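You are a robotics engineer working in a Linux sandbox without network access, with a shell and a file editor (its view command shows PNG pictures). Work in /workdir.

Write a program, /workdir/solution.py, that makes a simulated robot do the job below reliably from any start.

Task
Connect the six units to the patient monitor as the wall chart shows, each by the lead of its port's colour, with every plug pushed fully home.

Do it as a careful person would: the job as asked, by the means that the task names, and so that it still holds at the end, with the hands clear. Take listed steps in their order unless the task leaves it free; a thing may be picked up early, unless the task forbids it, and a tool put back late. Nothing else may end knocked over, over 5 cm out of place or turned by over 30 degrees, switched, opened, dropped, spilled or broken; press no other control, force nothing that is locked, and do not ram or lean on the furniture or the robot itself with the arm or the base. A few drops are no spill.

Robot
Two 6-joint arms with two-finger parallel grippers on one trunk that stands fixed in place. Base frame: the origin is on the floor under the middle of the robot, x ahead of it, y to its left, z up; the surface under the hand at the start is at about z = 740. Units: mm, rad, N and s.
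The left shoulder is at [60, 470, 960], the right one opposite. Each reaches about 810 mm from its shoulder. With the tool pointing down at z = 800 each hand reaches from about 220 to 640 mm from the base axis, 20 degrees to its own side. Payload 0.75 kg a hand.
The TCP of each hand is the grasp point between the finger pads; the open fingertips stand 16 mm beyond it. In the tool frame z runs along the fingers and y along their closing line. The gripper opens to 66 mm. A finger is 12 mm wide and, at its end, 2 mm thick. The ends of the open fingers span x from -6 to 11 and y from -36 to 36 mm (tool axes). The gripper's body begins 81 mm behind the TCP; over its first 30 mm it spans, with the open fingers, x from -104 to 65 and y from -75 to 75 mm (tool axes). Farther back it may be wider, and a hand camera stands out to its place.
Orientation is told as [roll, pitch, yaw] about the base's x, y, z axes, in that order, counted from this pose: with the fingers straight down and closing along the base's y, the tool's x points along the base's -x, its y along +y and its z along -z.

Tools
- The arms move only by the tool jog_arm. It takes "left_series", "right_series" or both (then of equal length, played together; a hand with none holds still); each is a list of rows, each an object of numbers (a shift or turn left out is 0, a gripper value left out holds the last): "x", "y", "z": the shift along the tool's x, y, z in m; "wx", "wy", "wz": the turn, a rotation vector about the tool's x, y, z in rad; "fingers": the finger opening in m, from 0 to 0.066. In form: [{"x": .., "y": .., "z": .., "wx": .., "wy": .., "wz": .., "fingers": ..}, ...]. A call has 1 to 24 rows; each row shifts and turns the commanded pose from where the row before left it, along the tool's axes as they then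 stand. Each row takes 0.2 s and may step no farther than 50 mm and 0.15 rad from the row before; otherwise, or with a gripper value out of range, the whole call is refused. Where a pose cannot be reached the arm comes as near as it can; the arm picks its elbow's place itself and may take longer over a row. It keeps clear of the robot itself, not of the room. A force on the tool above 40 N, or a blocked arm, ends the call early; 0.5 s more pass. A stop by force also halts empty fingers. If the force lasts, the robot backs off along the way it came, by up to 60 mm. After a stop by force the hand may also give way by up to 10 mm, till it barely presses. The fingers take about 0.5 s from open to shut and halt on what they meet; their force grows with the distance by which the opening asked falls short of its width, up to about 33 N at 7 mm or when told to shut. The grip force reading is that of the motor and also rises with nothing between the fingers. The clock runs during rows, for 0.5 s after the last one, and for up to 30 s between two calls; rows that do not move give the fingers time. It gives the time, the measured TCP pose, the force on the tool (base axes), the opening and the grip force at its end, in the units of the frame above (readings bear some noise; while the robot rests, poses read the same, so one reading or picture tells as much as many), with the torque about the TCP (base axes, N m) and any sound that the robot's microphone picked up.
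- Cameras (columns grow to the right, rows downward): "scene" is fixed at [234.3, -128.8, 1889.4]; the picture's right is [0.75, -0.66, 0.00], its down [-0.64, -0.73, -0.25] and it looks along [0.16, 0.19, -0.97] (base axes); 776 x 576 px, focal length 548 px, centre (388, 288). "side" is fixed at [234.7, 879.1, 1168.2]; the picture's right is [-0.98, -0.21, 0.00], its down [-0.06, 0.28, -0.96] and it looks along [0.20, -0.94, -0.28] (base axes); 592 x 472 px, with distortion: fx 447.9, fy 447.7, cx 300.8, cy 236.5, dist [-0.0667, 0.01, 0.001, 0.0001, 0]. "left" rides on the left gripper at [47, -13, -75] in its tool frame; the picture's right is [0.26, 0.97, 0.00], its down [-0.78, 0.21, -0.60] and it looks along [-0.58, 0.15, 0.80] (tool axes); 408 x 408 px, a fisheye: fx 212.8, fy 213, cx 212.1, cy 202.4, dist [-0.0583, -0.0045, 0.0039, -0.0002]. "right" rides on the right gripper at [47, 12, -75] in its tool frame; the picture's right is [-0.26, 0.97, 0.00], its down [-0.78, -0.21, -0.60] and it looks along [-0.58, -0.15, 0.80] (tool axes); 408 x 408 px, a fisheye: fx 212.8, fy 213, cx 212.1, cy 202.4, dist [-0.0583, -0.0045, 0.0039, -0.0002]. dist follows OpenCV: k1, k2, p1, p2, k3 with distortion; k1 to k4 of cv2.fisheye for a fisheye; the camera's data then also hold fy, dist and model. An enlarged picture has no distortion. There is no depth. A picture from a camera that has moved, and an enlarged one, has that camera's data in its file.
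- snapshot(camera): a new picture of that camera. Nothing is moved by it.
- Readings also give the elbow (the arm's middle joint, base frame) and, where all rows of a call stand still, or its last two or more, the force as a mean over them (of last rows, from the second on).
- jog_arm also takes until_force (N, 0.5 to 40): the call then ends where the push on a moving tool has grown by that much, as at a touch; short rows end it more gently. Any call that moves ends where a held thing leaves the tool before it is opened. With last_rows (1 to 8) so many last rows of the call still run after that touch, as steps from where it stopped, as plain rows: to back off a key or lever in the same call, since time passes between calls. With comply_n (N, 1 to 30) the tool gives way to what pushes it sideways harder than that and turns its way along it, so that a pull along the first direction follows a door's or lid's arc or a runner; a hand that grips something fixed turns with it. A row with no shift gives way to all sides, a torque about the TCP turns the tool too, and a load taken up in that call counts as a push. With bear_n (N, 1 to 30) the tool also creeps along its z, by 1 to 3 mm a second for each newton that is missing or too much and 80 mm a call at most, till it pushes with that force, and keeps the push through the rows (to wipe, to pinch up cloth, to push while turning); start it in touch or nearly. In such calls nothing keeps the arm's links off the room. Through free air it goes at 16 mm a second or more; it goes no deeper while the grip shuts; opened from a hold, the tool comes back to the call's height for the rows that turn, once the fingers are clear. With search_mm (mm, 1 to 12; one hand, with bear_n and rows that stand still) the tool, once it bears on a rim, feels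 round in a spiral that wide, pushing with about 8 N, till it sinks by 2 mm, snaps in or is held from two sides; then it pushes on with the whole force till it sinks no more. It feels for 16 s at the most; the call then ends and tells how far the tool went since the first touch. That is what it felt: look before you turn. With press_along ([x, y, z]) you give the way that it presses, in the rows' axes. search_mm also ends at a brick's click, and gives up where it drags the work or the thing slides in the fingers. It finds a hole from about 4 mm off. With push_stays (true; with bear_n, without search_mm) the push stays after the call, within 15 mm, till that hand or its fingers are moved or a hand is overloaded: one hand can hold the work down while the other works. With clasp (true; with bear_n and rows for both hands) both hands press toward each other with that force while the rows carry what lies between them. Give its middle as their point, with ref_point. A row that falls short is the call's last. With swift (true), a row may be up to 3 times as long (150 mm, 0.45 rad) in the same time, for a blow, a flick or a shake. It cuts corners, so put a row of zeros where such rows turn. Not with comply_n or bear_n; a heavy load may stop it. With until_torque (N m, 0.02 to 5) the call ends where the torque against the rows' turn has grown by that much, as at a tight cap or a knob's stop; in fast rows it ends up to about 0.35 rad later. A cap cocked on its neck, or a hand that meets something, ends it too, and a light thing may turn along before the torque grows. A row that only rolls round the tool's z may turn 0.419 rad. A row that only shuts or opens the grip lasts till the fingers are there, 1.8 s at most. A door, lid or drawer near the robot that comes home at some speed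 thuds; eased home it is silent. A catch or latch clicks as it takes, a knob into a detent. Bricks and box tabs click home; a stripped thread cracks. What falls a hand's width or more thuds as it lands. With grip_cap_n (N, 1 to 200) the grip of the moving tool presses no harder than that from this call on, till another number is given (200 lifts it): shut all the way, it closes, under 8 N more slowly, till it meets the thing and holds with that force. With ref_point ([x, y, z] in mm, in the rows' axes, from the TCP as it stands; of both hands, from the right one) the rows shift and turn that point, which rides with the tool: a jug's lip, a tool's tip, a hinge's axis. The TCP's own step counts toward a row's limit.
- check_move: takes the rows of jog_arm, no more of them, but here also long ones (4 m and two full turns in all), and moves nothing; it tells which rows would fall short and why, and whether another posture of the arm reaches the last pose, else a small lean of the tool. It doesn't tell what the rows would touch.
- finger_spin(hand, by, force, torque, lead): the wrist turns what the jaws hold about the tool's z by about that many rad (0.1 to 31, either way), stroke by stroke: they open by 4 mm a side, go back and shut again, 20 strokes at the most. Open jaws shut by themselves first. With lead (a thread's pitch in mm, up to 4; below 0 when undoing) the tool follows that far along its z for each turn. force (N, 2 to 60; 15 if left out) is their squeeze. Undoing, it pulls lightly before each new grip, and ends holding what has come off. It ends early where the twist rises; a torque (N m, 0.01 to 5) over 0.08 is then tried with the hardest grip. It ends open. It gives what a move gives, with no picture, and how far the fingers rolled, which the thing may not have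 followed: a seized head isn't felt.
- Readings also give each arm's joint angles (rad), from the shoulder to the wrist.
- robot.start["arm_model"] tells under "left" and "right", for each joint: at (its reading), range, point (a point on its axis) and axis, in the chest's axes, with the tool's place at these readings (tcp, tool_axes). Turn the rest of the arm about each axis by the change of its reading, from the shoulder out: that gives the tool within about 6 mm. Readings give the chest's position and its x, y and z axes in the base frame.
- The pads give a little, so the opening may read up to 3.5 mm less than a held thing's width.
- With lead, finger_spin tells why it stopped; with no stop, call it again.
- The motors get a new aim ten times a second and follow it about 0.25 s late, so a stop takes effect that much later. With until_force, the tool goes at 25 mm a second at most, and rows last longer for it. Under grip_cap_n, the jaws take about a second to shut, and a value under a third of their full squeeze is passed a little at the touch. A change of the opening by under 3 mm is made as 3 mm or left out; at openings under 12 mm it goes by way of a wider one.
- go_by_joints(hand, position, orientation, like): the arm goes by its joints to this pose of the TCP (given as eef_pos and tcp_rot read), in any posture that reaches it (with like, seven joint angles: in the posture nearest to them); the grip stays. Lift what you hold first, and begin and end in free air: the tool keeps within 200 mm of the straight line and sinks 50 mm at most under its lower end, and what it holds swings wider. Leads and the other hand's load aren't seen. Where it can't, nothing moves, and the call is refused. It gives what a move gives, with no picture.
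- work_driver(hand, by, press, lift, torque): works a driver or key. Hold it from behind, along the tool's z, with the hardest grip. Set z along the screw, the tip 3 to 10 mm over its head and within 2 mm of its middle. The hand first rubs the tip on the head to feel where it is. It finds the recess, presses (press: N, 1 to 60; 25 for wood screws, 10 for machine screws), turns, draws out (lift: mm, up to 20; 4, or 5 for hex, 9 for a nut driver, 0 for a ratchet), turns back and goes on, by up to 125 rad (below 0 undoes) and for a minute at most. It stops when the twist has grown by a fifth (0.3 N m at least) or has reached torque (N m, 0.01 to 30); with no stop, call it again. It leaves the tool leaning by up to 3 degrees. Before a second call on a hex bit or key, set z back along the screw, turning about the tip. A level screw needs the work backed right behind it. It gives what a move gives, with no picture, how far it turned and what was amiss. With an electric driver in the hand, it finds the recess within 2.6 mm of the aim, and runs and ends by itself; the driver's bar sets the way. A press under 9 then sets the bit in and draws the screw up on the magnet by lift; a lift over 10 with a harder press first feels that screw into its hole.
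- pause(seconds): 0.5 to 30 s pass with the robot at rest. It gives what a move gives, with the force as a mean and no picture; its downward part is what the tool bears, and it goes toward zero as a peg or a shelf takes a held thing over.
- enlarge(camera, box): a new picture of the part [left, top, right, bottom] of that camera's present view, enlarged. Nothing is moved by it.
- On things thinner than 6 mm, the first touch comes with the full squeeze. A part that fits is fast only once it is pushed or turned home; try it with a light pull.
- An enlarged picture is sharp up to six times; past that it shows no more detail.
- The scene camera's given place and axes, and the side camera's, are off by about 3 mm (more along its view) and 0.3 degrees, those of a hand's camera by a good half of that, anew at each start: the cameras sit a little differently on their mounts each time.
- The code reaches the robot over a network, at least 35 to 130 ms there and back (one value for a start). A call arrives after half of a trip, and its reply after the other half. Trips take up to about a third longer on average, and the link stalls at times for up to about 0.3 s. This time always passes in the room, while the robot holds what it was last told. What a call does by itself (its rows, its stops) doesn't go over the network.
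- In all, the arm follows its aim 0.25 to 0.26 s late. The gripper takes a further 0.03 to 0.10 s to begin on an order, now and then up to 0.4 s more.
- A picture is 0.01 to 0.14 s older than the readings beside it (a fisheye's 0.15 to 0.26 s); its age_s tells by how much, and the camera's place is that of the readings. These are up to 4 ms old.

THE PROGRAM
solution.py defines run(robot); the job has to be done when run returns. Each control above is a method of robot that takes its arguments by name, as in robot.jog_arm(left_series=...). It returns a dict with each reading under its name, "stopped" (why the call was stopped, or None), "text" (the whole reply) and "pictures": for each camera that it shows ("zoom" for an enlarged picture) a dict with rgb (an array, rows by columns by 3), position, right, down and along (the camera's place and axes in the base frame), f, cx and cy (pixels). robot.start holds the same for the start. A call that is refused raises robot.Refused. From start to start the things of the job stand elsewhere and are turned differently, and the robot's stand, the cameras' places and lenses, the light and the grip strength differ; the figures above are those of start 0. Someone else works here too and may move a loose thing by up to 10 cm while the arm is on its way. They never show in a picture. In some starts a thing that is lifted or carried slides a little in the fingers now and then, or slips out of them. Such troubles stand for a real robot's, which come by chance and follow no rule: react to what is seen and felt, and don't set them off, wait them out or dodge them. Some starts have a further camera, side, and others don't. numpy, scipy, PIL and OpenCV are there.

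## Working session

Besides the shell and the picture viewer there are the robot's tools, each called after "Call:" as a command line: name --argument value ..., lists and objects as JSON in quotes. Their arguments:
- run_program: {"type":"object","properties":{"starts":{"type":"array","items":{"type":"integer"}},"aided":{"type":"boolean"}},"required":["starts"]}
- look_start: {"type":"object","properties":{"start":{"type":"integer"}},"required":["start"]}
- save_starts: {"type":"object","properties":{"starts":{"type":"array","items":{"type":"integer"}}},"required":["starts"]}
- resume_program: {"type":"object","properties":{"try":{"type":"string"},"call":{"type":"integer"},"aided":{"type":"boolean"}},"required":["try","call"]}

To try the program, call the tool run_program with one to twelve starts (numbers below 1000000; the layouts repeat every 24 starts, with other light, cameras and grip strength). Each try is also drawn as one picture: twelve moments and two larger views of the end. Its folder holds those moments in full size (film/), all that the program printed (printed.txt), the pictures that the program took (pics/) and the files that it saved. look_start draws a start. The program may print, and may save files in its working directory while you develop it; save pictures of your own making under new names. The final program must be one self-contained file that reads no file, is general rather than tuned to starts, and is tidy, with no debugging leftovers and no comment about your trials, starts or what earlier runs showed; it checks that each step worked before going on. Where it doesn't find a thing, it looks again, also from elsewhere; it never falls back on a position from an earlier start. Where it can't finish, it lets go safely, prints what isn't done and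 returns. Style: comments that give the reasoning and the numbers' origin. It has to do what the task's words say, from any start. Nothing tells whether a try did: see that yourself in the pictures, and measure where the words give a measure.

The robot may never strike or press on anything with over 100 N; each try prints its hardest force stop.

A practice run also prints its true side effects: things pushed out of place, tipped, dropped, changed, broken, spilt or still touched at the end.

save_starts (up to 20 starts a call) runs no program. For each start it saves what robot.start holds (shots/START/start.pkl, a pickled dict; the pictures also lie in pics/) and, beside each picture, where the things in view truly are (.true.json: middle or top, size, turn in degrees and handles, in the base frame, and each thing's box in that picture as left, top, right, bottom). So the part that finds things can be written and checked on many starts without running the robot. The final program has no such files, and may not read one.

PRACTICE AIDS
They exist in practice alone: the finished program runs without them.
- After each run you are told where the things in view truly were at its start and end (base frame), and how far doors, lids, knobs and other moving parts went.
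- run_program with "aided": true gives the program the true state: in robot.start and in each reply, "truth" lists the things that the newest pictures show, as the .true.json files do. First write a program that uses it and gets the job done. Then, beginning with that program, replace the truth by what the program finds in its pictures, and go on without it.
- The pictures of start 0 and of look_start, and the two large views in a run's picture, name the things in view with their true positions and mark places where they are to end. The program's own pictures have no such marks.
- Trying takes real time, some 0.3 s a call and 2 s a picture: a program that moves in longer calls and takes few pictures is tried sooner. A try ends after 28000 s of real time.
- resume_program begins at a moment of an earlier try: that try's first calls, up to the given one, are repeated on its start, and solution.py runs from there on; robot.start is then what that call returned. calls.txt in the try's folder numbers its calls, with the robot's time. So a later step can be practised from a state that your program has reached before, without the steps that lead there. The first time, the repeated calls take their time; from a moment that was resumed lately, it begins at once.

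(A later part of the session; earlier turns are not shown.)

```bash
cd /workdir && cat src/m7_job.py | sed -n 420,520p; cat src/m3_arm.py
```

```text
        hooked = self.strayed[colour] and colour not in SHORT and not self.seats(colour)
        for plug, name in pairs:
            self.task = colour, name
            for _ in range(3):
                self.target = plug
                way = hooked and self.way_by_pivot(colour, plug, name, beyond=440) or self.way(colour, plug, name)
                if not way:
                    break
                note('WAY' if way.spot is None else 'ROUND', colour, name, eul(plug).round(), way.arm.hand, np.round(way.grip), '' if way.spot is None else eul(way.spot)[[0, 1, 5]].round(), 'pivot' * bool(way.then))  # DEV
                fit = self.hover(colour, plug, way)
                if close(plug, fit.pose, 10, .17):
                    self.grasp(colour, fit, way)
                    return self.deliver(colour, name, way)
                plug = fit.pose
        self.target = pairs[0][0]
        raise Trouble(f'the {colour} plug lies out of reach')

    def recover(self):
        """Frees the hand after trouble: a plug that is still held is laid on the open table."""
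        arm = self.busy or self.arms[0]
        arm.relax()
        if arm.held is not None and arm.opening > 11:
            colour, name = self.task
            tip = apply(inv(self.port(colour, name)) @ arm.pose @ arm.held, [BODY[0] + TIP[colour], 0, 0])
            if tip[0] > FOUND[colour] + 2 and norm(tip[1:]) < 8:
                self.home.add(self.task)
                self.proud.add(self.task)
                self.let_go(arm)
                return self.check(colour, name)
            arm.grip(0)
            way = self.way_down(arm, colour, name, False) or next((
                Way(arm, None, None, spot) for spot, _ in self.spots(colour, arm.pose @ arm.held, name)
                if self.carry_path(arm, colour, arm.q, *self.landing(arm.held, spot), 3)), None)
            if way:
                return self.set_down(colour, name, way)
        if arm.pose[2, 3] < self.table + 60 or arm.opening < 20:
            self.let_go(arm)

    def attempt(self, step, *arguments):
        """Whether a step went through; if not, the hand is freed."""
        try:
            step(*arguments)
            return True
        except Trouble as trouble:
            trouble_seen(self, trouble)  # DEV
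        for _ in range(3):
            try:
                self.recover()
                break
            except Trouble as further:
                note('FURTHER', further)  # DEV
        return False

    def connect_lead(self, colour):
        """Two troubles in a row mean that the plug lies badly, so it is then drawn elsewhere by its cable."""
        troubles = 0
        for _ in range(9):
            if len(self.seats(colour)) == 2:
                return
            save(self)  # DEV
            troubles = 0 if self.attempt(self.connect, colour) else troubles + 1
            if troubles >= 2 and len(self.seats(colour)) < 2:
                save(self)  # DEV
                self.attempt(self.tug, colour)
            if troubles:
                self.attempt(self.settle, colour, 'monitor')

    def connect_all(self):
        """A lead may catch on one that is in already, so at the end every plug is looked at once more."""
        for _ in range(3):
            for colour in self.colours:
                self.connect_lead(colour)
            save(self)  # DEV
            self.attempt(self.settle, 'blue', 'monitor')
            for key in sorted(self.home, key=lambda key: -self.busy.side * self.port(*key)[1, 3]):
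                self.attempt(self.check, *key)
            if len(self.home - self.proud) == 2 * len(self.colours):
                return

    def finish(self):
        for arm in sorted(self.arms, key=lambda arm: arm is not self.busy):
            if arm.held is not None:
                self.attempt(self.let_go, arm)
            self.insist(self.travel, arm, PARK)
        for colour in COLOURS:
            for name in ('monitor', colour):
                if (colour, name) not in self.home - self.proud:
                    print(f'Not done: the {colour} lead is not home in the {label(name)}.')


def run(robot):
    job = Job(robot)
    if job.prepare():
        job.insist(job.find_leads)
        for colour in sorted(job.draped.intersection(job.colours)):
            job.insist(job.draw_off, colour)
        job.back_up_devices()
        job.sort_leads()
        job.connect_all()
    job.finish()
from m2_vision import *

# ---------------------------------------------------------------- driving an arm
# The joints are springs with friction. Fitted to command minus reading over many postures: the sag for each
# N m of weight, and the play that friction adds either way (a fixed part, and one for each N m), all in rad.
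SAG = np.array([0, 2.2, 2., 12, 5, 0]) / 1e3
PLAY = np.array([2., 3.5, 4.5, 3, 3.5, 3.7]) / 1e3
PLAY_PER_TORQUE = np.array([0, 1.25, 1.2, 0, 0, 0]) / 1e3


class Trouble(Exception):
    """A step did not work; the job goes on by another way."""


class Arm:
    """One arm. q and pose are true values: the readings plus the joints' zero errors (offsets)."""
    gains = np.ones(3)  # of its camera's red, green and blue
    snapped = False     # whether a plug was heard to snap in since the last push began

    def __init__(self, robot, hand):
        self.robot, self.hand, self.side = robot, hand, np.sign(SHOULDER[hand][1])
        self.offsets = np.zeros(6)
        self.read(robot.start)
        self.given_mount = self.mount = inv(self.pose) @ camera_pose(robot.start['pictures'][hand])
        self.lens = robot.start['pictures'][hand]
        self.aim = self.readings.copy()  # the command, as joint readings
        self.slack = np.zeros(6)         # where each joint stands within its play
        self.held = None                 # the pose of a held plug in the tool frame

    @property
    def q(self):
        return self.readings + self.offsets

    @property
    def pose(self):
        return forward(self.hand, self.q)

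    def read(self, reply):
        """The pose reading is finer than the joint readings, which only settle the wrist's posture."""
        h = self.hand
        pose = frame(Rotation.from_euler('xyz', reply[h + '_tcp_rot']).as_matrix() @ DOWN, reply[h + '_eef_pos'])
        q = np.array(reply[h + '_joint angles'])[[0, 1, 3, 4, 5, 6]] * SENSE[h]
        scale = np.array([1, 1, 1, 300, 300, 300])
        J = jacobian(h, q) * scale[:, None]
        self.readings = q + np.linalg.solve(J.T @ J + 900 * np.eye(6), J.T @ (scale * offset(forward(h, q), pose)))
        self.opening = reply[h + '_grip_width']
        self.force = np.array(reply.get(h + '_mean force', reply[h + '_ft_force']), float)
        self.reply = reply

    def give(self, q):
        torque = weight_torque(self.hand, q)
        return -SAG * torque, .9 * (PLAY + PLAY_PER_TORQUE * np.abs(torque))

    def send(self, aims, rest=1, fingers=None, **options):
        """Runs through joint commands as rows, then rests. Fingers close on the way, but open only at its end."""
        aims = list(aims) + [aims[-1] if len(aims) else self.aim] * rest
        while aims:
            # A call that ends with a straight wrist lets its two roll joints wander, so none is cut there.
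            count = len(aims) if len(aims) <= 24 else max(range(16, 25), key=lambda n: min(abs(aims[n - 1][4]), .3))
            rows = []
            for aim in aims[:count]:
                step = offset(forward(self.hand, self.aim), forward(self.hand, aim)) / [1e3, 1e3, 1e3, 1, 1, 1]
                rows.append(dict(zip(('x', 'y', 'z', 'wx', 'wy', 'wz'), step.round(7).tolist())))
                play = self.give(aim)[1]
                self.slack, self.aim = np.clip(self.slack + aim - self.aim, -play, play), aim
            if fingers is not None:
                for row in rows[0 if fingers < self.opening else max(0, len(aims) - rest):]:
                    row['fingers'] = fingers / 1e3
            self.move(self.robot.jog_arm, **{self.hand + '_series': rows}, **options)
            aims = aims[count:]

    def steps(self, aims, stride):
        """The joint path through aims, cut into rows of at most stride mm and 0.13 rad."""
        path = [self.aim]
        for aim in aims:
            start = path[-1]
            for n in itertools.count(int(np.abs(aim - start).max() / .2) + 1):
                qs = np.linspace(start, aim, n + 1)
                R, tcp = links(self.hand, qs)[2:]
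                if norm(np.diff(tcp, axis=0)).max() < stride and norm(np.diff(R, axis=0)).max() < .1:
                    break
            path += list(qs[1:])
        return path[1:]

    def swing(self, route, stride=44, **options):
        """Goes through free air by straight stretches in joint space."""
        aims, last = [], self.q
        for q in route:
            sag, play = self.give(q)
            aims.append(q - self.offsets + sag + play * np.clip((q - last) / .02, -1, 1))
            last = q
        self.send(self.steps(aims, stride), **options)

    def follow(self, q, poses):
        """Postures along straight lines from the posture q through the poses; None where the arm cannot follow."""
        path = [q]
        for T in poses:
            start = forward(self.hand, path[-1])
            d = offset(start, T)
            n = int(max(norm(d[:3]) / 15, norm(d[3:]) / .08)) + 1
            for i in range(n):
                path.append(nearest(self.hand, nudge(start, d * (i + 1) / n), path[-1]))
                if path[-1] is None or not self.within(path[-1], .03):
                    return None
        return path[1:]

    def aims_to(self, T):
        """Commands that go straight to T. They keep the present lead over the arm, and take up the play of each
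        joint that has to turn back, so that the tool does not drift sideways while that joint sticks."""
        aims, last, slack, path = [], self.q, self.slack, self.follow(self.q, [T])
        if path is None:
            raise Trouble(f'the {self.hand} arm cannot follow a line')
        lead = self.aim - self.q - self.give(self.q)[0] - slack
        for q in path:
            sag, play = self.give(q)
            slack = slack + (play * np.sign(q - last) - slack) * ramp(np.abs(q - last), .0008, .002)
            aims.append(q + lead + sag + slack)
            last = q
        return aims

    def glide(self, T, stride=16, **options):
        self.send(self.steps(self.aims_to(T), stride), **options)

    def creep(self, T):
        """A short move to T. Rows scatter by a millimetre or two; an absolute command hardly does."""
        self.command(self.aims_to(T)[-1])

    def grip(self, opening, force=200):
        self.send([], rest=4, fingers=opening, grip_cap_n=force)

    def command(self, aim):
        """Sets the joints' command outright, after which it is known exactly."""
        T, play = forward(self.hand, aim), self.give(aim)[1]
        angles = Rotation.from_matrix(T[:3, :3] @ DOWN).as_euler('xyz')
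        self.slack, self.aim = np.clip(self.slack + aim - self.aim, -play, play), aim
        self.move(self.robot.go_by_joints, hand=self.hand, position=T[:3, 3].tolist(), orientation=angles.tolist(),
                  like=np.insert(aim * SENSE[self.hand], 2, 0).tolist())

    def relax(self):
        """Takes the command back to where the arm is, so that it stops pushing and will not spring forward."""
        self.command(self.readings + self.give(self.q)[0])
        self.slack = np.zeros(6)

    def move(self, control, **arguments):
        try:
            self.read(control(**arguments))
        except self.robot.Refused as refusal:
            raise Trouble(f'a move of the {self.hand} arm was refused: {refusal}') from None
        self.snapped |= 'heard: snap' in self.reply['text']
        short = any('out of reach' in key for key in self.reply)
        if self.reply['stopped'] or short or np.abs(self.aim - self.readings).max() > .6:
            self.aim = self.readings.copy()
            raise Trouble(f'the {self.hand} arm was stopped: {self.reply["stopped"] or "out of reach"}')

    def within(self, q, margin=.1):
        """The shoulder's range limits the reach at table height, so it is used almost to its end."""
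        readings, margins = q - self.offsets, margin * np.array([1, .4, 1, 1, 1, 1])
        return ((readings > LOW + margins) & (readings < HIGH - margins)).all(-1)

    def postures(self, T):
        options = (wrap(q - self.offsets) + self.offsets for q in postures(self.hand, T))
        return [q for q in options if self.within(q)]

    def view(self, point=None, radius=40):
        """The whole fisheye picture, or an enlarged one of radius mm round a point."""
        if point is None:
            return View(self.robot.snapshot(camera=self.hand)['pictures'][self.hand], self)
        # The enlargement is a flat picture that takes in all of the box, so the box is found from its corners.
        lens = View(self.lens, self)
        middle = apply(inv(lens.pose), point)
        reach = radius * norm(middle) / middle[2]
        corners = middle + reach * np.array([[-1, -1, 0], [-1, 1, 0], [1, -1, 0], [1, 1, 0]])
        corners = lens.project(apply(lens.pose, corners))
        width = int(lens.size.min())
        half = int(np.clip(np.abs(corners - corners.mean(0)).mean(), width / 12, width / 4))
        u, v = np.clip(corners.mean(0), half + width / 9, width * 8 / 9 - half).astype(int).tolist()
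        reply = self.robot.enlarge(camera=self.hand, box=[u - half, v - half, u + half, v + half])
        return View(reply['pictures']['zoom'], self)


class Push:
    """A straight push: takes a frame of the tool (its nose) along the x axis of the frame line."""
    SOFTNESS = np.array([14., 3, 4, 14, 6, 14]) / 1e3  # rad that each joint gives to a N m
    WAIST_LEAD = .095                                  # at 0.12 rad the robot takes the arm for blocked

    def __init__(self, arm, nose, line):
        self.arm, self.nose, self.line = arm, nose, line
        self.lead, arm.snapped = arm.aim - arm.q, False

    @property
    def point(self):
        return (self.arm.pose @ self.nose)[:3, 3]

    @property
    def tip(self):
        return apply(inv(self.line), self.point)

    def pose(self, depth):
        return along(self.line, depth) @ inv(self.nose)

    def posture(self, depth):
        q = nearest(self.arm.hand, self.pose(depth), self.arm.q)
        if q is None:
            raise Trouble(f'the {self.arm.hand} arm cannot reach so far')
        return q

    def line_up(self, gaps):
        """In even steps forward the joints' friction stays the same, and the lead that it takes can be learnt."""
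        self.arm.glide(self.pose(-gaps[0]))
        self.arm.creep(self.pose(-gaps[1]))
        self.lead = self.arm.aim - self.arm.q
        for gap in gaps[2:]:
            self.arm.command(self.posture(-gap) + self.lead)
            self.lead += .5 * (self.arm.aim - self.arm.q - self.lead)
            note('   gap', gap, self.tip.round(1))  # DEV

    def step(self, length, force, slant=0.):
        """Goes on by length, pressing with force (and slant times as much to the left); gives the way made.

        The waist is twenty times softer than the arm is along its reach, so a command straight ahead would press
        away from the shoulder. Each joint is therefore led by what it gives under the force. What the waist may
        not take of it is made up along the reach.
        """
        depth, point = self.tip[0], self.point
        points, axes, _, _ = links(self.arm.hand, self.arm.q)
        give = self.SOFTNESS[:, None] * np.cross(axes, point - points) * force / 1e3
        outward = (point - points[0]) * [1, 1, 0]
        straight = give @ level(self.line)[:3, :3] @ [1, slant, 0]
        reaching = give @ outward / (outward @ self.line[:3, 0])
        share = self.WAIST_LEAD / max(abs(straight[0]), self.WAIST_LEAD)
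        self.arm.command(self.posture(depth + length) + self.lead + share * straight + (1 - share) * reaching)
        note('   push', length, force, eul(inv(self.line) @ self.arm.pose @ self.nose).round(1), (self.arm.force @ self.line[:3, :3]).round(), '%.2f' % share, self.arm.opening, *extra(self.arm.reply))  # DEV
        return self.tip[0] - depth

    def withdraw(self, length):
        self.arm.relax()
        self.arm.glide(self.pose(self.tip[0] - length))
```

```bash
cd /workdir && cat src/m5_scene.py
```

```text
from m4_room import *

# ---------------------------------------------------------------- the bench
STAND = box(np.eye(4), [-400, -610, 0], [182, 610, 834], 8)  # the slab that carries the arms
OPEN = 66.
UNIT_PLACES = np.r_[-130:140:3.], np.r_[-620:-140:3., 140:620:3.]  # where units are looked for, beside the monitor
MONITOR = [0, -121, -40], [112, 121, 172]  # its corners, from the middle of its ports
DEPTH, HALF_WIDTH = 110., 34.  # of a unit
TOP = {'red': 116, 'blue': 92, 'yellow': 116, 'orange': 88, 'green': 66, 'black': 66}  # over the port, with cuff or button
PARK = np.array([0., -.45, 1.75, 0., 1.5, 0.])               # drawn back, clear of the bench and of the other arm


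def label(name):
    return name if name == 'monitor' else name + ' unit'


def sight_pose(arm, eye, target, towards, roll):
    """The tool pose that puts the camera at eye and the target in the direction towards (tool axes)."""
    line = unit(target - eye)
    level = unit(np.cross([0, 0, 1], line))
    R = turn(roll * line) @ Rotation.align_vectors([line, level], [unit(towards), [0, 1, 0]], [1e4, 1])[0].as_matrix()
    return frame(R, eye - R @ arm.mount[:3, 3])


def cables_before(view, device):
    """The colours that cross the upper part of a unit's face. Black cannot be told from its lettering."""
    P = apply(device, lattice([0], np.r_[-40:41], np.r_[18:61]).reshape(81, -1, 3))
    seen = view.inside(view.project(P)) & ~view.behind_fingers(view.project(P))
    return {colour for colour in HUE if cv2.erode(np.float32(view.cover(P, colour) * seen), np.ones((3, 3))).sum() > 15}


class Bench:
    """What is known of the monitor and the units, and moves that keep clear of them."""

    def __init__(self, robot):
        self.arms = [Arm(robot, hand) for hand in SHOULDER]
        self.calibration = Calibration(self.arms)
        self.devices = self.calibration.devices
        self.rng = np.random.default_rng(1)
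        self.colours = []    # of the units, once they have been looked for
        self.busy = None     # the arm that is out over the bench
        self.home = set()    # (colour, device) of the plugs that are in
        self.draped = set()  # the leads whose loops lie on a unit
        self.backed = None   # the monitor's pose once it stands against the rail

    @property
    def table(self):
        return self.calibration.table

    @property
    def bench(self):
        """The frame along which rail and wall run."""
        return self.devices['monitor'] if self.backed is None else self.backed

    def port(self, colour, name):
        return along(self.devices[name], 0, ROW[colour] if name == 'monitor' else 0)

    def seats(self, colour=None):
        """Poses of the plugs that are in."""
        return [along(self.port(*key), -BODY[0]) for key in sorted(self.home) if colour in (None, key[0])]

    def obstacles(self, margin):
        boxes = [STAND, box(np.eye(4), [-100, -900, 0], [1200, 900, self.table - 4], margin)]
        if 'monitor' not in self.devices:
            return boxes + [box(np.eye(4), [440, -900, 0], [1200, 900, 960], margin)]
        boxes += [box(self.devices['monitor'], *MONITOR, margin), box(self.bench, [130, -900, -40], [400, 900, 900], 0)]
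        boxes += [box(T, [-30, -9, -7], BODY, min(margin, 12)) for T in self.seats()]
        if self.colours:
            return boxes + [box(self.devices[c], [0, -35, -40], [112, 35, TOP[c]], margin) for c in self.colours]
        return boxes + [box(self.bench, [-50, -700, -40], [200, 700, 112], margin)]

    def hidden(self, view, P):
        """Whether a device stands between the camera and the points."""
        covered = np.zeros(P.shape[:-1], bool)
        for name, T in self.devices.items():
            centre, half = ([57, 0, 65], [55, 120, 105]) if name == 'monitor' else ([57, 0, 10], [55, 34, 50])
            covered |= crosses_box(apply(inv(T), view.eye), apply(inv(T), P), centre, half) < 1
        return covered

    def behind_seats(self, view, P):
        covered = np.zeros(P.shape[:-1], bool)
        for T in self.seats():
            covered |= crosses_box(apply(inv(T), view.eye), apply(inv(T), P), [0, 0, 0], BODY + 2) < 1
        return covered

    def free(self, arm, margin, ends=(), opening=None, held=None, leeway=0.):
        """A test of postures. The margin shrinks towards the ends of a move, which may lie close to things; a move
        that begins in touch with something may go no deeper."""
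        boxes, opening, tcps = self.obstacles(margin), opening or arm.opening, [links(arm.hand, q)[3] for q in ends]
        if ends:
            leeway = max(leeway, 1 - clearance(arm, ends[0], boxes, opening, held, 0)[0])

        def test(qs):
            share = np.min([np.ones(len(qs))] + [norm(links(arm.hand, qs)[3] - tcp) / 150 for tcp in tcps], 0)
            return arm.within(qs, .03) & (clearance(arm, qs, boxes, opening, held, share) > -leeway)
        return test

    def travel(self, arm, q, margin=25, opening=None):
        self.use(arm)
        for margin in (margin, margin / 3):
            route = plan(arm.q, q, self.free(arm, margin, [arm.q, q], min(arm.opening, opening or OPEN)), self.rng)
            if route:
                return arm.swing(route, rest=3, fingers=opening)
        raise Trouble(f'no free way for the {arm.hand} arm')

    def use(self, arm):
        """One arm at a time is out over the bench."""
        if self.busy not in (None, arm):
            self.travel(self.busy, PARK)
        self.busy = arm

    def arms_for(self, point):
        """The arm on the point's side first; near the middle, the one that is out already."""
        return sorted(self.arms, key=lambda arm: -arm.side * point[1] - 200 * (arm is self.busy))

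    def viewpoints(self, arm, target, low, high, count, margin, roll=.3):
        """Postures from which the camera, somewhere in the box low to high, sees the target past the fingers."""
        options = []
        for _ in range(count):
            towards = np.array([5, 0, 16]) - arm.mount[:3, 3] + self.rng.uniform([0, -12, 0], [18, 12, 0])
            T = sight_pose(arm, self.rng.uniform(low, high), target, towards, self.rng.uniform(-roll, roll))
            options += [q for q in arm.postures(T) if abs(q[4]) > .25]
        options = np.reshape(options, (-1, 6))
        return options[self.free(arm, margin, opening=OPEN)(options)] if len(options) else options

    def calibrate(self, arm, wanted=7):
        """Sights the monitor from the postures that tell most about the arm's errors."""
        count = 0
        for _ in range(2 * wanted):
            if count < 2:
                target = apply(self.devices['monitor'], [0, 0, 50]) if self.devices else np.array([520., 0, 820])
                options = self.viewpoints(arm, target, [170, -120, 960], [260, 120, 1060], 20, 70)
                q = min(options, key=lambda q: norm(q - arm.q) - 3 * np.sign(q[4]))
            else:
                monitor = self.devices['monitor']
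                target = apply(monitor, [0, 0, 55])
                options = self.viewpoints(arm, target, target + [-330, -230, 30], target + [-170, 230, 220], 80, 50, 1.)
                precision = np.linalg.inv(spread(.7, .7, .7, .003, .003, .003))
                q = max(options, key=lambda q: np.linalg.slogdet(
                    np.eye(6) + precision @ self.calibration.doubt('monitor', arm, q))[1] - .1 * norm(q - arm.q))
            self.travel(arm, q, 45)
            view = arm.view(target, 170 if count == 0 else 135)
            guess = find_row(view, self.table + PORT_HEIGHT)
            if guess is None:
                note('no row')  # DEV
                continue
            view.balance(apply(guess, lattice([0], np.r_[-100:101:4], np.r_[18:42:4])), 1 / (count + 1))
            fit = Fit(view, guess, spread(8, 4, 4, .07, .07, .07), device_model('monitor'))
            note(arm.hand, q, fit.hits, '%.2f' % fit.share, eul(fit.pose))  # DEV
            if fit.share > .7 and fit.hits > 200:
                self.calibration.add('monitor', fit)
                note('     ', np.degrees(arm.offsets), eul(self.devices['monitor']), self.table)  # DEV
                count += 1
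                if count == wanted:
                    return
        if count < 4:
            raise Trouble('the monitor was not found')

    def face(self, target, low, high):
        """Turns a camera on a target, by the nearest free posture that has it in a box relative to the target. What
        lies close before a shoulder can only be seen more steeply."""
        for nearer, count, arm in itertools.product((1, .7, .4), (30, 200), self.arms_for(target)):
            options = self.viewpoints(arm, target, *target + np.multiply([low, high], [nearer, 1, 1]), count, 30)
            if len(options):
                self.travel(arm, min(options, key=lambda q: norm(q - arm.q) - 3 * np.sign(q[4])), opening=OPEN)
                return arm
        raise Trouble('the cameras find no place to look from')

    def find_units(self, side):
        """Looks along one side of the monitor, further views following only while a unit is missing."""
        monitor = self.devices['monitor']
        for y, x in ((240, -250), (370, -250), (170, -170), (300, -170), (450, -220), (540, -250), (280, -300)):
            if sum((T[1, 3] - monitor[1, 3]) * side > 100 for T in self.devices.values()) == 3:
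                return
            target = apply(monitor, [-15, side * y, 0])
            view = self.face(target, [x - 30, -60, 150], [x + 30, 60, 200]).view(target, 125)
            for colour in COLOURS:
                if colour in self.devices:
                    continue
                guess = find_plate(view, monitor, colour, *UNIT_PLACES, self.port(colour, 'monitor'))
                if guess is not None:
                    fit = Fit(view, guess, spread(3, 3, 1, .004, .004, .2), device_model(colour))
                    note(colour, fit.hits, eul(inv(monitor) @ fit.pose))  # DEV
                    if fit.share > .7 and fit.hits > 55:
                        self.calibration.add(colour, fit)
                        self.draped |= cables_before(view, fit.pose)

    def sight(self, view, colour, name, reach, hidden):
        """Whether the view shows a device's plate within reach of where it was; if so, the device is placed anew."""
        port = self.port(colour, name)
        other = self.devices.get(colour, np.eye(4)) if name == 'monitor' else self.port(colour, 'monitor')
        guesses = []
        for yaw in (0, .6, -.6, 1.1, -1.1) if reach > 60 and name != 'monitor' else [0]:  # a lead can swing a unit round
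            found = find_plate(view, port @ upright([0, 0, 0], yaw), colour, np.r_[-reach:reach:3.], np.r_[-reach:reach:1.5], other)
            guesses += [] if found is None else [found @ inv(port) @ self.devices[name]]
        if name == 'monitor':
            row = find_row(view, self.table + PORT_HEIGHT)
            turned = [nudge(T, np.r_[yaw * ROW[colour], 0, 0, 0, 0, yaw]) for T in guesses for yaw in (.2, -.2, .4, -.4)]
            guesses = [self.devices[name]] + guesses + [row] * (row is not None) + turned * (reach > 60)
        for guess, yaw in itertools.product(guesses, (.01, .06, .2) if name == 'monitor' else (.08, .3)):
            fit = Fit(view, guess, spread(4, 2.5, 1, .003, .003, yaw), device_model(name), hidden)
            note('port', name, fit.hits, '%.2f' % fit.share, eul(inv(self.devices[name]) @ fit.pose))  # DEV
            if fit.hits > 40 and fit.share > .62:
                self.devices[name] = level(fit.pose)
                return True
        return False

    def find_device(self, colour, name, aside=0):
        """Looks for a device where it was, then more widely and from elsewhere."""
        target = self.port(colour, name)[:3, 3]
        for reach, back, side in ((45, 150, aside), (120, 230, 0), (150, 220, 120), (150, 220, -120)):
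            view = self.face(target, [-back - 40, side - 35, 150], [-back, side + 35, 200]).view(target, reach + 20)
            if self.sight(view, colour, name, reach, self.behind_seats):
                return view
        raise Trouble(f'the {colour} port of the {label(name)} was not found')

    def slack(self, name):
        """How far a device stands before the rail; all are equally deep. A unit may bear on it by one corner."""
        corners = lattice([DEPTH], np.array([-1, 1]) * (MONITOR[1][1] if name == 'monitor' else HALF_WIDTH), [0])
        gaps = DEPTH - apply(inv(self.bench) @ self.devices[name], corners)[:, 0]
        return gaps.max() if name == 'monitor' else gaps.min()

    def fingertips_before(self, line, opening):
        """Brings a hand's fingertips before a device's face, ready to push along a line."""
        options = []
        for (rank, arm), tilt in itertools.product(enumerate(self.arms_for(line[:3, 3])), np.radians([45, 55, 35])):
            nose = frame((turn([0, -tilt, 0]) @ DOWN).T, [0, 0, 15.5])  # between the fingertips' front corners
            for q in arm.postures(along(line, -30) @ inv(nose)):
                path = arm.follow(q, [along(line, -8) @ inv(nose)])
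                if path and self.free(arm, 3, opening=opening)(np.array(path)).all():
                    cost = norm(q - arm.q) + 25 * max(0, .4 - abs(q[4])) + 8 * abs(tilt - np.pi / 4) + 4 * rank
                    options.append((cost + 20 * (not arm.follow(q, [along(line, 45) @ inv(nose)])), arm, nose, q))
        if not options:
            raise Trouble('a device that stands off the rail cannot be reached')
        _, arm, nose, q = min(options, key=lambda option: option[0])
        self.travel(arm, q, opening=opening)
        push = Push(arm, nose, line)
        push.line_up((16, 9, 2))
        return push

    def back_up_monitor(self):
        """Slides the monitor against the rail: pushed at an outer port it turns away at 14 N, and a plug takes up to
        25. Its ends are pushed by turns; each push brings the other end forward by a third as much."""
        ahead = np.median([yaw_of(T) for T in self.devices.values()])
        side = 1 if yaw_of(self.devices['monitor']) > ahead else -1
        for count in range(7):
            line = along(self.devices['monitor'], 0, 72 * side, 20)  # above the plugs
            push, force = self.fingertips_before(line, 18), 11
            while force < 21 and norm(push.arm.force) < 30 and push.tip[0] < 35:
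                made = push.step(2, force)
                force += 3 if made < 1.5 else -1.5 * (made > 5)  # at speed it would strike the rail
            made = max(0, push.tip[0])
            note('backed monitor', push.tip.round(1))  # DEV
            push.withdraw(40)
            if made > 2:  # it turns about a point some 135 mm from the push
                self.devices['monitor'] = along(line @ upright([made, 0, 0], -side * made / 135), 0, -72 * side, -20)
                self.find_device('blue', 'monitor')
            if count and made < 6:
                return
            side = -side

    def back_up(self, colour):
        """Slides a unit straight back until the rail holds it: it gives way to 2 N."""
        height = 13 * ((colour, colour) in self.home)  # just above its plug
        push = self.fingertips_before(raised(self.devices[colour], height), 30)
        while push.tip[0] < 130 and (push.step(8, 3) > 3 or push.step(2.5, 7) > 1.2):
            pass
        self.devices[colour] = along(push.line, max(0, push.tip[0] - 1), 0, -height)
        note('backed', colour, push.tip, 'slack %.0f' % self.slack(colour))  # DEV
        push.withdraw(40)

    def settle(self, colour, name):
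        """Finds a device anew, and backs it up if a lead has drawn it off the rail."""
        self.find_device(colour, name)
        if name == 'monitor' and self.slack(name) > 15:
            self.back_up_monitor()
        elif name != 'monitor' and self.slack(name) > (25 if (colour, name) in self.home else 8):
            self.back_up(name)
```

```bash
cd /workdir && cat src/m6_ways.py
```

```text
from m5_scene import *

# ---------------------------------------------------------------- finding plugs, and ways to move them
RELEASE_OPENING = 28.  # clear of the neighbours on the monitor, 36 mm away
STANDOFF = 55.         # from this high over a plug the camera sees it clear of the fingers
LIFT = 18.             # clears other plugs; lifted higher, a short lead would draw its other plug in under the held one
OVER_CABLE = 5.        # fingertips this high pass over a lying cable
HIGH_GRIP = 6.5        # a plug rides up by about 3 mm when the hand pivots on it
PAD = np.array([5., 0, 8])  # the middle of what the pads touch of a plug, in the tool frame
GAP = 25.              # between tip and device while the port is sighted
# The middle of a carry: mm away from the devices, mm up, and the share of the turn that is made by then.
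DETOURS = (0, 0, .3), (0, 0, .5), (45, 5, .5), (45, 5, .9), (45, 5, .1), (0, 70, .5), (100, 30, .5)
# q: the posture over the plug; spot: where to set it down on the way, if at all; then: the grip that takes it on from
# there, unless it is let go.
Way = collections.namedtuple('Way', 'arm grip q spot then', defaults=(None, None))


def fingertips(opening):
    return lattice((0, 10), (-opening / 2 - 2, opening / 2 + 2), [15.5])


def underside(plug):
    return plug[2, 3] - np.abs(plug[2, :3]) @ (BODY - 2) - 2


class Grip(collections.namedtuple('Grip', 'tilt flipped across clear')):
    """The hand leans back by tilt degrees, towards the cable or (flipped) the tip, and is rolled against the plug by
    across degrees. The fingertips stay clear mm over the table."""

    @property
    def width(self):
        return 2 * (np.abs(turn([np.radians(self.across), 0, 0])[1]) @ (BODY - 2) + 2)

    def leaning(self, plug):
        return rolled(plug, np.radians(self.across))

    def opening(self, plug):
        """With more than 6 mm to spare on each side, the fingers would gather up cables. A hand that leans aside opens
        less, as its lower finger meets the table, and one that has to stay over a cable slips in closely."""
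        return self.width + (7 if self.clear >= OVER_CABLE else 12 if abs(self.leaning(plug)[2, 1]) < .12 else 9)

    def pose(self, plug, table):
        """The middle of the pads on the middle of the body, as far down on it as the table allows."""
        leaning, tips = self.leaning(plug), fingertips(self.opening(plug))
        R = Rotation.from_euler('yz', [-self.tilt, 180 * self.flipped], degrees=True).as_matrix() @ DOWN
        tool = leaning @ frame(R, [-.8 - (R @ PAD)[0], 0, 1 - BODY[2] - (tips @ R.T)[:, 2].min()])
        lean = abs(leaning[2, 1])  # the lower finger rises as it shuts, and the upper one must not pass over the plug
        lowest = min(table, underside(plug)) + min(self.clear, max(1.5, 9 - 16 * lean)) - 4.5 * lean
        return shifted(tool, max(0, lowest - apply(tool, tips)[:, 2].min()) * leaning[:3, 2] / leaning[2, 2])


def acrosses(colour, plug):
    """How to roll the hand against a plug: square to it if the hand then leans by 30 degrees at most, else over its
    corners."""
    roll = np.degrees(roll_of(plug))
    square = [across for across in ((0, 90, -90) if colour in ROUND else [0]) if abs(roll + across) <= 30]
    if square and abs(roll + square[0]) < 12:
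        return square
    return square + [np.clip(roll, -most, most) - roll for most in ([0] if colour in ROUND else (30, 15, 0))
                     if most < abs(roll)]


def plugging_grips(colour, plug, name):
    """The hand stands 104 mm out towards the tall monitor, so it must lean back by 43 degrees there; from 48 degrees
    on its camera would touch the table. The units are low and allow a steeper hand."""
    return [Grip(tilt, False, across, 1) for across in acrosses(colour, plug)
            for tilt in ([45] if name == 'monitor' else (45, 35, 25))]


def shifting_grips(colour, plug):
    """Any grip will do for laying a plug elsewhere. Those that lean aside reach plugs close to the robot's stand."""
    first = acrosses(colour, plug)[0]
    leans = ([(tilt, across) for across in acrosses(colour, plug) for tilt in (20, 0, 45, -25)]
             + [(tilt, first + side * more) for more in (12, 20, 28) for side in (-1, 1) for tilt in (0, 30)])
    return [Grip(tilt, flipped, across, HIGH_GRIP) for tilt, across in leans for flipped in (False, True)
            if abs(np.degrees(roll_of(plug)) + across) < 33]


def squared(held, most):
    """A held plug's frame, rolled towards the pads until it is at most so many rad off them."""
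    pads = held[1, :3] * np.sign(np.cross(held[1, :3], -held[2, :3])[0])  # the way round that leaves the hand on top
    angle = np.arctan2(pads[2], pads[1])
    return rolled(held, angle - np.clip(angle, -most, most))


def for_port(colour, held):
    return squared(held, 0 if colour in ROUND else np.pi)


def plug_points(colour):
    return np.array([[BODY[0] + TIP[colour], 0, 0], [BODY[0], 9, -7], [BODY[0], -9, -7], [-BODY[0] - RELIEF, 0, -3]])


def depth_in(corners, T):
    """How far a place lies within the outline of some points, seen from above; below 0 outside."""
    return cv2.pointPolygonTest(cv2.convexHull(np.float32(corners)[:, :2].copy()), T[:2, 3].tolist(), True)


def swung(T, angle):
    return [T @ upright([0, 0, 0], side * angle) for side in (-1, 1)]


class Leads(Bench):
    """What is known of the plugs, and the ways in which they can be moved."""

    def __init__(self, robot):
        super().__init__(robot)
        self.survey = None  # the latest whole picture of the table
        self.loose = {colour: [] for colour in COLOURS}  # each lead's loose plugs, as last seen

    def floor(self):
        """The bench's frame, at the height of a lying plug's middle."""
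        return upright([*self.bench[:2, 3], self.table + BODY[2]], yaw_of(self.bench))

    def side(self, colour):
        return np.sign(self.devices[colour][1, 3] - self.bench[1, 3])

    def outward(self, colour, T):
        """How far a place lies from the monitor's middle, towards the side of a lead's unit."""
        return self.side(colour) * apply(inv(self.bench), T[:3, 3])[1]

    def heading(self, colour, plug):
        """How far a plug is turned from the ports. A lead starts out pointing to its unit's side, so a plug that points
        at the robot is taken to have come round by that side; turned on instead of back, it would twist its lead."""
        return self.side(colour) + wrap(yaw_of(plug) - yaw_of(self.bench) - self.side(colour))

    def arc(self, colour):
        """The corners of the area over which a connected lead hangs."""
        return [apply(self.port(colour, name), [x, 0, 0]) for name in (colour, 'monitor') for x in (0, -130)]

    def arcs(self):
        return [self.arc(colour) for colour in self.colours if len(self.seats(colour)) == 2]

    def under_cables(self, P, width):
        """Whether points lie under the cable of a plug that is in: it stands out straight, in the air, for 110 mm."""
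        return np.any([np.zeros(P.shape[:-1])] + [(np.abs(apply(inv(along(T, -40)), P)) < [55, width, 99]).all(-1)
                                                  for T in self.seats()], 0)

    def off_table(self, view, P):
        """Points that cannot show a loose plug: behind a device or a plug that is in, beyond the devices, past the
        table's ends, or under the robot's stand."""
        x, y, _ = np.moveaxis(apply(inv(self.floor()), P), -1, 0)
        return (self.hidden(view, P) | self.behind_seats(view, P) | (x > 40) | (np.abs(y) > 538)
                | (crosses_box(apply(STAND[0], view.eye), apply(STAND[0], P), [0, 0, 0], STAND[1]) < 1))

    def overlook(self, y):
        self.survey = self.face(apply(self.floor(), [-60, np.clip(y, -450, 450), 0]), [-180, -40, 300], [-120, 40, 360]).view()

    def spot_plugs(self, colour, fits):
        """Adds to fits the plugs that the survey hints at and an enlargement bears out, and takes the best of them
        for the lead's loose plugs. Gives how many of these are still missing or in doubt."""
        def sure():
            return [fit.pose for fit in fits if fit.share > .84]

        def new(T, others, gap):
            return len(others) < wanted and all(norm((T - other)[:2, 3]) > gap for other in others)

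        wanted = 2 - len(self.seats(colour))
        middle = apply(self.floor(), [-190, apply(inv(self.floor()), self.survey.eye)[1], 0])
        for hint in find_shapes(self.survey, PLUG_SHAPE, colour, middle, 300, self.off_table):
            if new(hint, sure(), 25):
                view = self.busy.view(hint[:3, 3], 75)
                for guess in find_shapes(view, PLUG_SHAPE, colour, hint[:3, 3], 105, self.off_table)[:3]:
                    if new(guess, sure(), 15):
                        fit = fit_loose(view, colour, guess, self.off_table)
                        note('  fit', colour, fit.hits, '%.2f' % fit.share, eul(fit.pose).round().astype(int).tolist())  # DEV
                        if fit.share > .55 and fit.hits > 55 and new(fit.pose, sure(), 15):
                            fits.append(fit)
        plugs = []
        for fit in sorted(fits, key=lambda fit: -fit.share):
            plugs += [fit.pose] * new(fit.pose, plugs, 15)
        self.loose[colour] = plugs or self.loose[colour]
        return wanted - len(sure())

    def locate(self, colour):
        """The lead's loose plugs; they are looked for where they were last seen, then all along the table."""
        floor, fits = self.floor(), []
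        expected = np.mean([(inv(floor) @ T)[1, 3] for T in self.loose[colour] or [self.devices[colour]]])
        for count, y in enumerate([expected] + sorted((-420, -250, -80, 80, 250, 420), key=lambda y: abs(y - expected))):
            self.overlook(y)
            if not self.spot_plugs(colour, fits) or count >= 2 and any(fit.share > .84 for fit in fits):
                break
        if not fits:
            raise Trouble(f'no loose {colour} plug was found')
        return self.loose[colour]

    def grasps(self, plug, grips, arms):
        """(way, the plug in the tool frame) wherever the open hand can go down on the plug."""
        plug = raised(plug, max(0, self.table - underside(plug)))
        for grip, arm in itertools.product(grips, arms):
            tool = grip.pose(plug, self.table)
            for q in arm.postures(tool):
                free = self.free(arm, 0, opening=grip.opening(plug))
                path = abs(q[4]) > .15 and free(q[None])[0] and arm.follow(q, [raised(tool, STANDOFF)])
                if path and free(np.array(path)).all():
                    yield Way(arm, grip, path[-1]), inv(tool) @ plug

    def overhang(self, colour, plug):
        """How far a loose lead's loop, 150 mm behind its plug, would hang over the table's front edge, which runs
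        280 mm or more before the monitor. From there it would pull the other plug down."""
        return max(0, -280 - apply(inv(self.floor()) @ plug, [-150, 0, 0])[0]) * (not self.seats(colour))

    def carry_path(self, arm, colour, q, held, goal, onward, leeway=0.):
        """Postures that take a held plug level and low to goal, from where it can go on to onward; or None.

        A lead's first plug, if it is bound for a unit and points that way, goes along the table before it turns in, so
        that its cable is not drawn across the second plug. No detour takes that one farther from the first than the two
        ends of its way do.
        """
        ends = arm.postures(onward[-1] @ inv(held))
        room = self.free(arm, 0, opening=RELEASE_OPENING, leeway=leeway)
        if not ends or not room(np.array(ends)).any():
            return None
        start, floor = forward(arm.hand, q) @ held, self.floor()
        angle, points = self.heading(colour, goal) - self.heading(colour, start), apply(held, plug_points(colour))
        angles = [angle] * int(abs(angle) < 4.5) + [angle - 2 * np.pi * np.sign(angle)] * int(abs(angle) > 3.3)
        middle = (start + goal)[:3, 3] / 2
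        detours = [(middle - away * floor[:3, 0] + [0, 0, up], share) for away, up, share in DETOURS]
        (x, y, _), (_, y_goal, _) = apply(inv(floor), np.array([start, goal])[:, :3, 3])
        if not self.seats(colour) and abs(y_goal) > MONITOR[1][1] and (y_goal - y) * (start[:3, 0] @ floor[:3, 1]) > 40:
            detours[:0] = [(apply(floor, [min(x + nearer, -80), y_goal, LIFT + 5]), share)
                           for share in (.4, .15, .8) for nearer in (30, 0, 70)]
        vias = []
        for angle in angles:
            vias += sorted((upright(point, yaw_of(start) + share * angle) for point, share in detours
                            if max(share, 1 - share) * abs(angle) < 3), key=lambda via: self.overhang(colour, via))
        for via in vias:
            if any(norm(via[:3, 3] - T[:3, 3]) > max(180, *norm(np.array([start, goal])[:, :3, 3] - T[:3, 3])) + 10
                   for T in self.seats(colour)):
                continue
            path = arm.follow(q, [via @ inv(held), goal @ inv(held)])
            rest = path and arm.follow(path[-1], [T @ inv(held) for T in onward])
            if (rest and min(abs(q[4]) for q in rest) > (.12 if leeway else .2) and room(np.array(rest)).all()
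                    and self.free(arm, 15, [q, path[-1]], 2 * BODY[1], points, leeway)(np.array(path)).all()):
                return path

    def approaches(self, arm, held, colour, name):
        """For carry_path: the plug's pose for the look at a port, and its poses from there until it is in. For the
        look it is held so high that the camera sees the plate below it, and a little aside, as its cable is.
        With a round tip, the hand may lean towards its shoulder, and so reach 100 mm farther across."""
        held = for_port(colour, held)
        reach, eye = BODY[0] + TIP[colour], apply(inv(held), arm.mount[:3, 3])
        rise = PLATE[1] / 2 + 5 + BODY[2] + (eye[2] + BODY[2]) * (BODY[0] + reach + GAP) / max(40, -eye[0] - BODY[0])
        for roll in np.radians((0, 15, 30, 45) if colour in ROUND else [0]):
            port = rolled(self.port(colour, name), -arm.side * roll)
            yield (held, along(port, -reach - GAP, -6 * np.sign(eye[1]), min(rise, 95)),
                   [along(port, -reach - GAP), along(port, -BODY[0])])

    def landing(self, held, spot):
        """For carry_path: the poses that set a plug down on a spot, with plug and fingertips just off the table."""
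        carried = squared(held, .4)
        tool = spot @ inv(carried)
        lowest = min(underside(tool @ held), apply(tool, fingertips(RELEASE_OPENING))[:, 2].min())
        spot = raised(spot, self.table + 1.5 - lowest)
        return carried, raised(spot, LIFT), [spot]

    def ways_in(self, colour, plug, name, arms, leans=2):
        """(cost, way) for the ways that take a plug to a port in one go."""
        for way, held in self.grasps(plug, plugging_grips(colour, plug, name), arms):
            for lean, approach in zip(range(leans), self.approaches(way.arm, held, colour, name)):
                path = self.carry_path(way.arm, colour, way.q, *approach)
                if path:
                    # Short ways are best, a square grip, and a well bent wrist at both ends, where it must be exact.
                    yield (np.abs(np.diff([way.q] + path, axis=0)).sum() + 15 * max(0, .45 - abs(way.q[4]))
                           + 25 * max(0, .45 - abs(path[-1][4])) - .05 * way.grip.tilt + 2 * (way.q[4] < 0) + 3 * lean
                           + 5 * acrosses(colour, plug).index(way.grip.across)), way
                    break

    def spots(self, colour, plug, name):
        """Places on the open table for a plug, bare and near ones first; with each, where the plug would come to rest
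        if it were let go, or None if it would spring round.

        A lead is a springy U. It turns its plug by 0.3 degrees for each mm that the plug is moved aside, or back along
        the U, until it trails behind it. It takes back nearly all of any other turn, and a quarter of the way.
        """
        floor, port, heading = self.floor(), self.port(colour, name)[:3, 3], self.heading(colour, plug)
        x, y, _ = np.clip(apply(inv(floor), plug[:3, 3]), [-230, -480, 0], [-40, 480, 0])
        spots = [floor @ upright([x + dx, y + dy, 0], heading + yaw)
                 for dx, dy, yaw in lattice(np.r_[-150:121:30], np.r_[-570:571:30], np.radians(np.r_[-180:180:20]))
                 if -231 < x + dx < -39 and abs(y + dy) < 481 and abs(wrap(heading + yaw)) < 2]
        for seat in self.seats(colour):  # the lead is known to span its two ports, and to reach to where it is
            span = max(190, norm(seat[:3, 3] - port), norm((seat - plug)[:3, 3]) + 5)
            spots = [T for T in spots if norm((T - seat)[:3, 3]) < span]
        moves = np.array([(T - plug)[:3, 3] * [1, 1, 0] for T in spots])
        ahead, aside, _ = (moves @ level(plug)[:3, :3]).T
        natural = .005 * (aside + np.minimum(ahead, 0) * np.sign(heading) * (not self.seats(colour)))
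        trailing = np.arctan2(aside * np.sign(natural), ahead) % (2 * np.pi) + .01
        natural = trailing * np.tanh(natural / trailing)
        strains = wrap(np.array([yaw_of(T) for T in spots]) - yaw_of(floor)) - heading - natural
        zones = np.array([apply(T, lattice(np.r_[-25:36:3], np.r_[-21:22:3], [-3])) for T in spots])
        vacated = (np.abs(apply(inv(along(level(plug), -15)), zones)) < [35, 14, 99]).all(-1)
        costs = (2500 * (self.survey.clutter(zones, colour) * ~vacated).mean(1) + .6 * norm(moves) + 70 * np.abs(strains)
                 + .3 * norm(plug[:3, 3] + moves - port) + [4 * self.overhang(colour, T) for T in spots])
        costs += 300 * self.under_cables(plug[:3, 3] + moves, 25)
        for arc in self.arcs():
            costs += 200 * ramp(np.array([depth_in(arc, T) for T in spots]), -15, 25)
        for twin in self.loose[colour]:
            beside = (twin - plug)[:3, 3] * [1, 1, 0]
            if norm(beside) > 15:  # neither onto the other plug, nor across its strand
                costs += 10 * np.maximum(0, 42 - norm(moves - beside))
                costs += 2 * np.maximum(0, moves @ unit(beside)) * (norm(beside) < 90)
        kept = 1 - np.minimum(.25, 55 / (norm(moves) + 1))
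        rests = [upright(plug[:3, 3] + share * move, yaw_of(plug) + share * angle + .15 * strain)
                 if abs(strain) < .45 else None for share, move, angle, strain in zip(kept, moves, natural, strains)]
        return [(spots[i], rests[i]) for i in np.argsort(costs)]

    def holds(self, plug, grips, arms):
        """(way, the plug in the tool frame, the posture with the plug just lifted) for each arm's best grips."""
        grasps = [grasp for arm in arms for grasp in itertools.islice(self.grasps(plug, grips, [arm]), 8)]
        return [(way, held, nearest(way.arm.hand, raised(forward(way.arm.hand, way.q), LIFT - STANDOFF), way.q))
                for way, held in sorted(grasps, key=lambda grasp: grips.index(grasp[0].grip))]

    def way_to(self, colour, holds, spot):
        """The first of the holds by which the spot can be reached, or None."""
        return next((way._replace(spot=spot) for way, held, lifted in holds
                     if self.carry_path(way.arm, colour, lifted, *self.landing(held, spot))), None)

    def takers(self, colour, name):
        """The arms that can put a plug into a port."""
        square = inv(Grip(45, False, 0, 1).pose(self.floor(), self.table)) @ self.floor()
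        return [arm for arm in self.arms if any(
            self.carry_path(arm, colour, q, held, goal, onward)
            for held, goal, onward in itertools.islice(self.approaches(arm, square, colour, name), 2)
            for q in arm.postures(goal @ inv(held)))]

    def way_by_pivot(self, colour, plug, name, holds=None, beyond=-np.inf):
        """A way to a spot where the hand pivots on the plug into a grip that takes it to its port; or None. The spot
        lies at least beyond mm out on the lead's side."""
        takers = self.takers(colour, name)
        holds = holds or self.holds(plug, [grip for grip in shifting_grips(colour, plug) if not grip.flipped], takers)
        takers = [arm for arm in takers if any(way.arm is arm for way, _, _ in holds)]
        for spot in [T for T, _ in self.spots(colour, plug, name) if self.outward(colour, T) > beyond] if takers else ():
            arms = [arm for arm in takers if all(any(self.ways_in(colour, T, name, [arm])) for T in swung(spot, .06))]
            onward = sorted(self.ways_in(colour, spot, name, arms), key=lambda option: option[0])
            for way, held, lifted in holds if onward else ():
                path = self.carry_path(way.arm, colour, lifted, *self.landing(held, spot))
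                for _, then in onward if path else ():
                    pivot = then.arm is way.arm and way.arm.follow(
                        path[-1], [then.grip.pose(spot, self.table), forward(way.arm.hand, then.q)])
                    if (pivot and norm(pivot[-1] - then.q) < .1 and min(abs(q[4]) for q in pivot) > .15
                            and self.free(way.arm, 0, opening=RELEASE_OPENING)(np.array(pivot)).all()):
                        return way._replace(spot=spot, then=then.grip)
        return None

    def way_by_release(self, colour, plug, name, holds=None):
        """A way to a spot where the plug is let go, and where an arm that reaches its port can take it even if it swings
        by 25 degrees; or None. An arm that could grip it already, and yet found no way, is the last choice."""
        takers, least = self.takers(colour, name), 0
        if not holds:
            holds, least = self.holds(plug, shifting_grips(colour, plug), self.arms), 40
            takers = [arm for arm in takers if all(way.arm is not arm or way.grip.flipped for way, _, _ in holds)] or takers
        grips = [Grip(tilt, False, 0, HIGH_GRIP) for tilt in (20, 0, 45)]
        for spot, rest in self.spots(colour, plug, name) if holds else ():
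            if (rest is not None and norm((spot - plug)[:2, 3]) >= least
                    and all(any(self.grasps(T, grips, takers)) for T in swung(rest, .44) + [rest, spot])
                    and (way := self.way_to(colour, holds, spot))):
                return way
        return None

    def way(self, colour, plug, name):
        """The way that disturbs the lead least: straight in, else with a new grip on the way, else with the hand
        leaning far over, else by letting the plug go where a hand can take it better."""
        def way_in(leans):
            return min(self.ways_in(colour, plug, name, self.arms, leans), key=lambda option: option[0], default=[None])[-1]
        return (way_in(2) or self.way_by_pivot(colour, plug, name) or way_in(4)
                or self.way_by_release(colour, plug, name))

    def runs_into_unit(self, colour):
        """Whether a lead's plugs point so that its loop must lie on top of a unit."""
        points = np.reshape([apply(T, lattice(np.r_[-40:-191:-10], [0], [0])) for T in self.loose[colour]], (-1, 3))
        return any((np.abs(apply(inv(along(self.devices[name], 70)), points))[:, :2] < [40, HALF_WIDTH + 10]).all(1).any()
                   for name in self.colours)

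    def way_off(self, colour):
        """(plug, way) that draws a loop off a unit: a plug goes towards the robot and turns along the table."""
        plugs = sorted(self.loose[colour], key=lambda T: T[:3, 3] @ self.bench[:3, 0])
        for gain, plug in itertools.product((100, 70, 40), plugs):
            holds = self.holds(plug, shifting_grips(colour, plug), self.arms)
            for spot, _ in self.spots(colour, plug, colour):
                x, y, _ = (spot - plug)[:3, 3] @ self.bench[:3, :3]
                if (x < -gain and abs(y) < 65 and abs(self.heading(colour, spot)) < 1.6
                        and (way := self.way_to(colour, holds, spot))):
                    return plug, way
        raise Trouble(f'the {colour} lead cannot be drawn off the unit that it lies on')

    def strands(self, colour, point):
        """Poses along the stretches of a lead's cable that lie on bare table within some 250 mm of a point."""
        floor, strands = raised(self.floor(), 2.5 - BODY[2]), []
        y = np.clip(apply(inv(floor), point)[1], -330, 330)
        for dy in (0, -170, 170):
            self.overlook(y + dy)
            for middle in apply(floor, lattice((-90, -250), [y + dy], [0])):
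                view = self.busy.view(middle, 90)
                strands += [raised(T, BODY[2] - 2.5) for T in find_shapes(view, CABLE_SHAPE, colour, middle, 105, self.off_table)
                            if view.clutter(apply(T, lattice(np.r_[-12:13:3], np.r_[-15:-5:2, 7:16:2], [0]))).mean() < .2]
        self.overlook(y)
        return strands

    def way_by_cable(self, colour, plug, strands):
        """(strand, way) to draw a plug onto the open table by its cable; a cable can pull it, but hardly push it."""
        floor, seats = self.floor(), self.seats(colour)
        moves = lattice(np.r_[-120:241:20], np.r_[-160:161:20], [0]) @ floor[:3, :3].T
        x, y, _ = apply(inv(floor), plug[:3, 3] + moves).T
        zones = moves[:, None] + apply(level(plug), lattice(np.r_[-36:37:4], np.r_[-36:37:4], [-3]))
        costs = (1500 * self.survey.clutter(zones, colour).mean(1) + .3 * norm(moves) + 9 * np.maximum(0, 60 - norm(moves))
                 + 3 * np.maximum(0, np.abs(x + 135) - 35) + 3 * np.maximum(0, np.abs(y) - 400)
                 + 300 * self.under_cables(plug[:3, 3] + moves, 30) + self.rng.uniform(0, 60, len(moves)))
        for strand in sorted(strands, key=lambda T: norm((T - along(plug, -55))[:2, 3]))[:25]:
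            holds = self.holds(strand, [grip._replace(clear=1.5) for grip in shifting_grips(colour, strand)], self.arms)
            pushes = np.maximum(0, moves @ unit((plug - strand)[:3, 3]))
            for move in moves[np.argsort(costs + 2 * pushes)[:40 * bool(holds)]]:
                spot = shifted(strand, move)
                if (all(norm((spot - T)[:3, 3]) < max(120, norm((strand - T)[:3, 3]) + 5) for T in seats)
                        and (way := self.way_to(colour, holds, spot))):
                    return strand, way
        raise Trouble(f'the {colour} lead cannot be taken by its cable')
```

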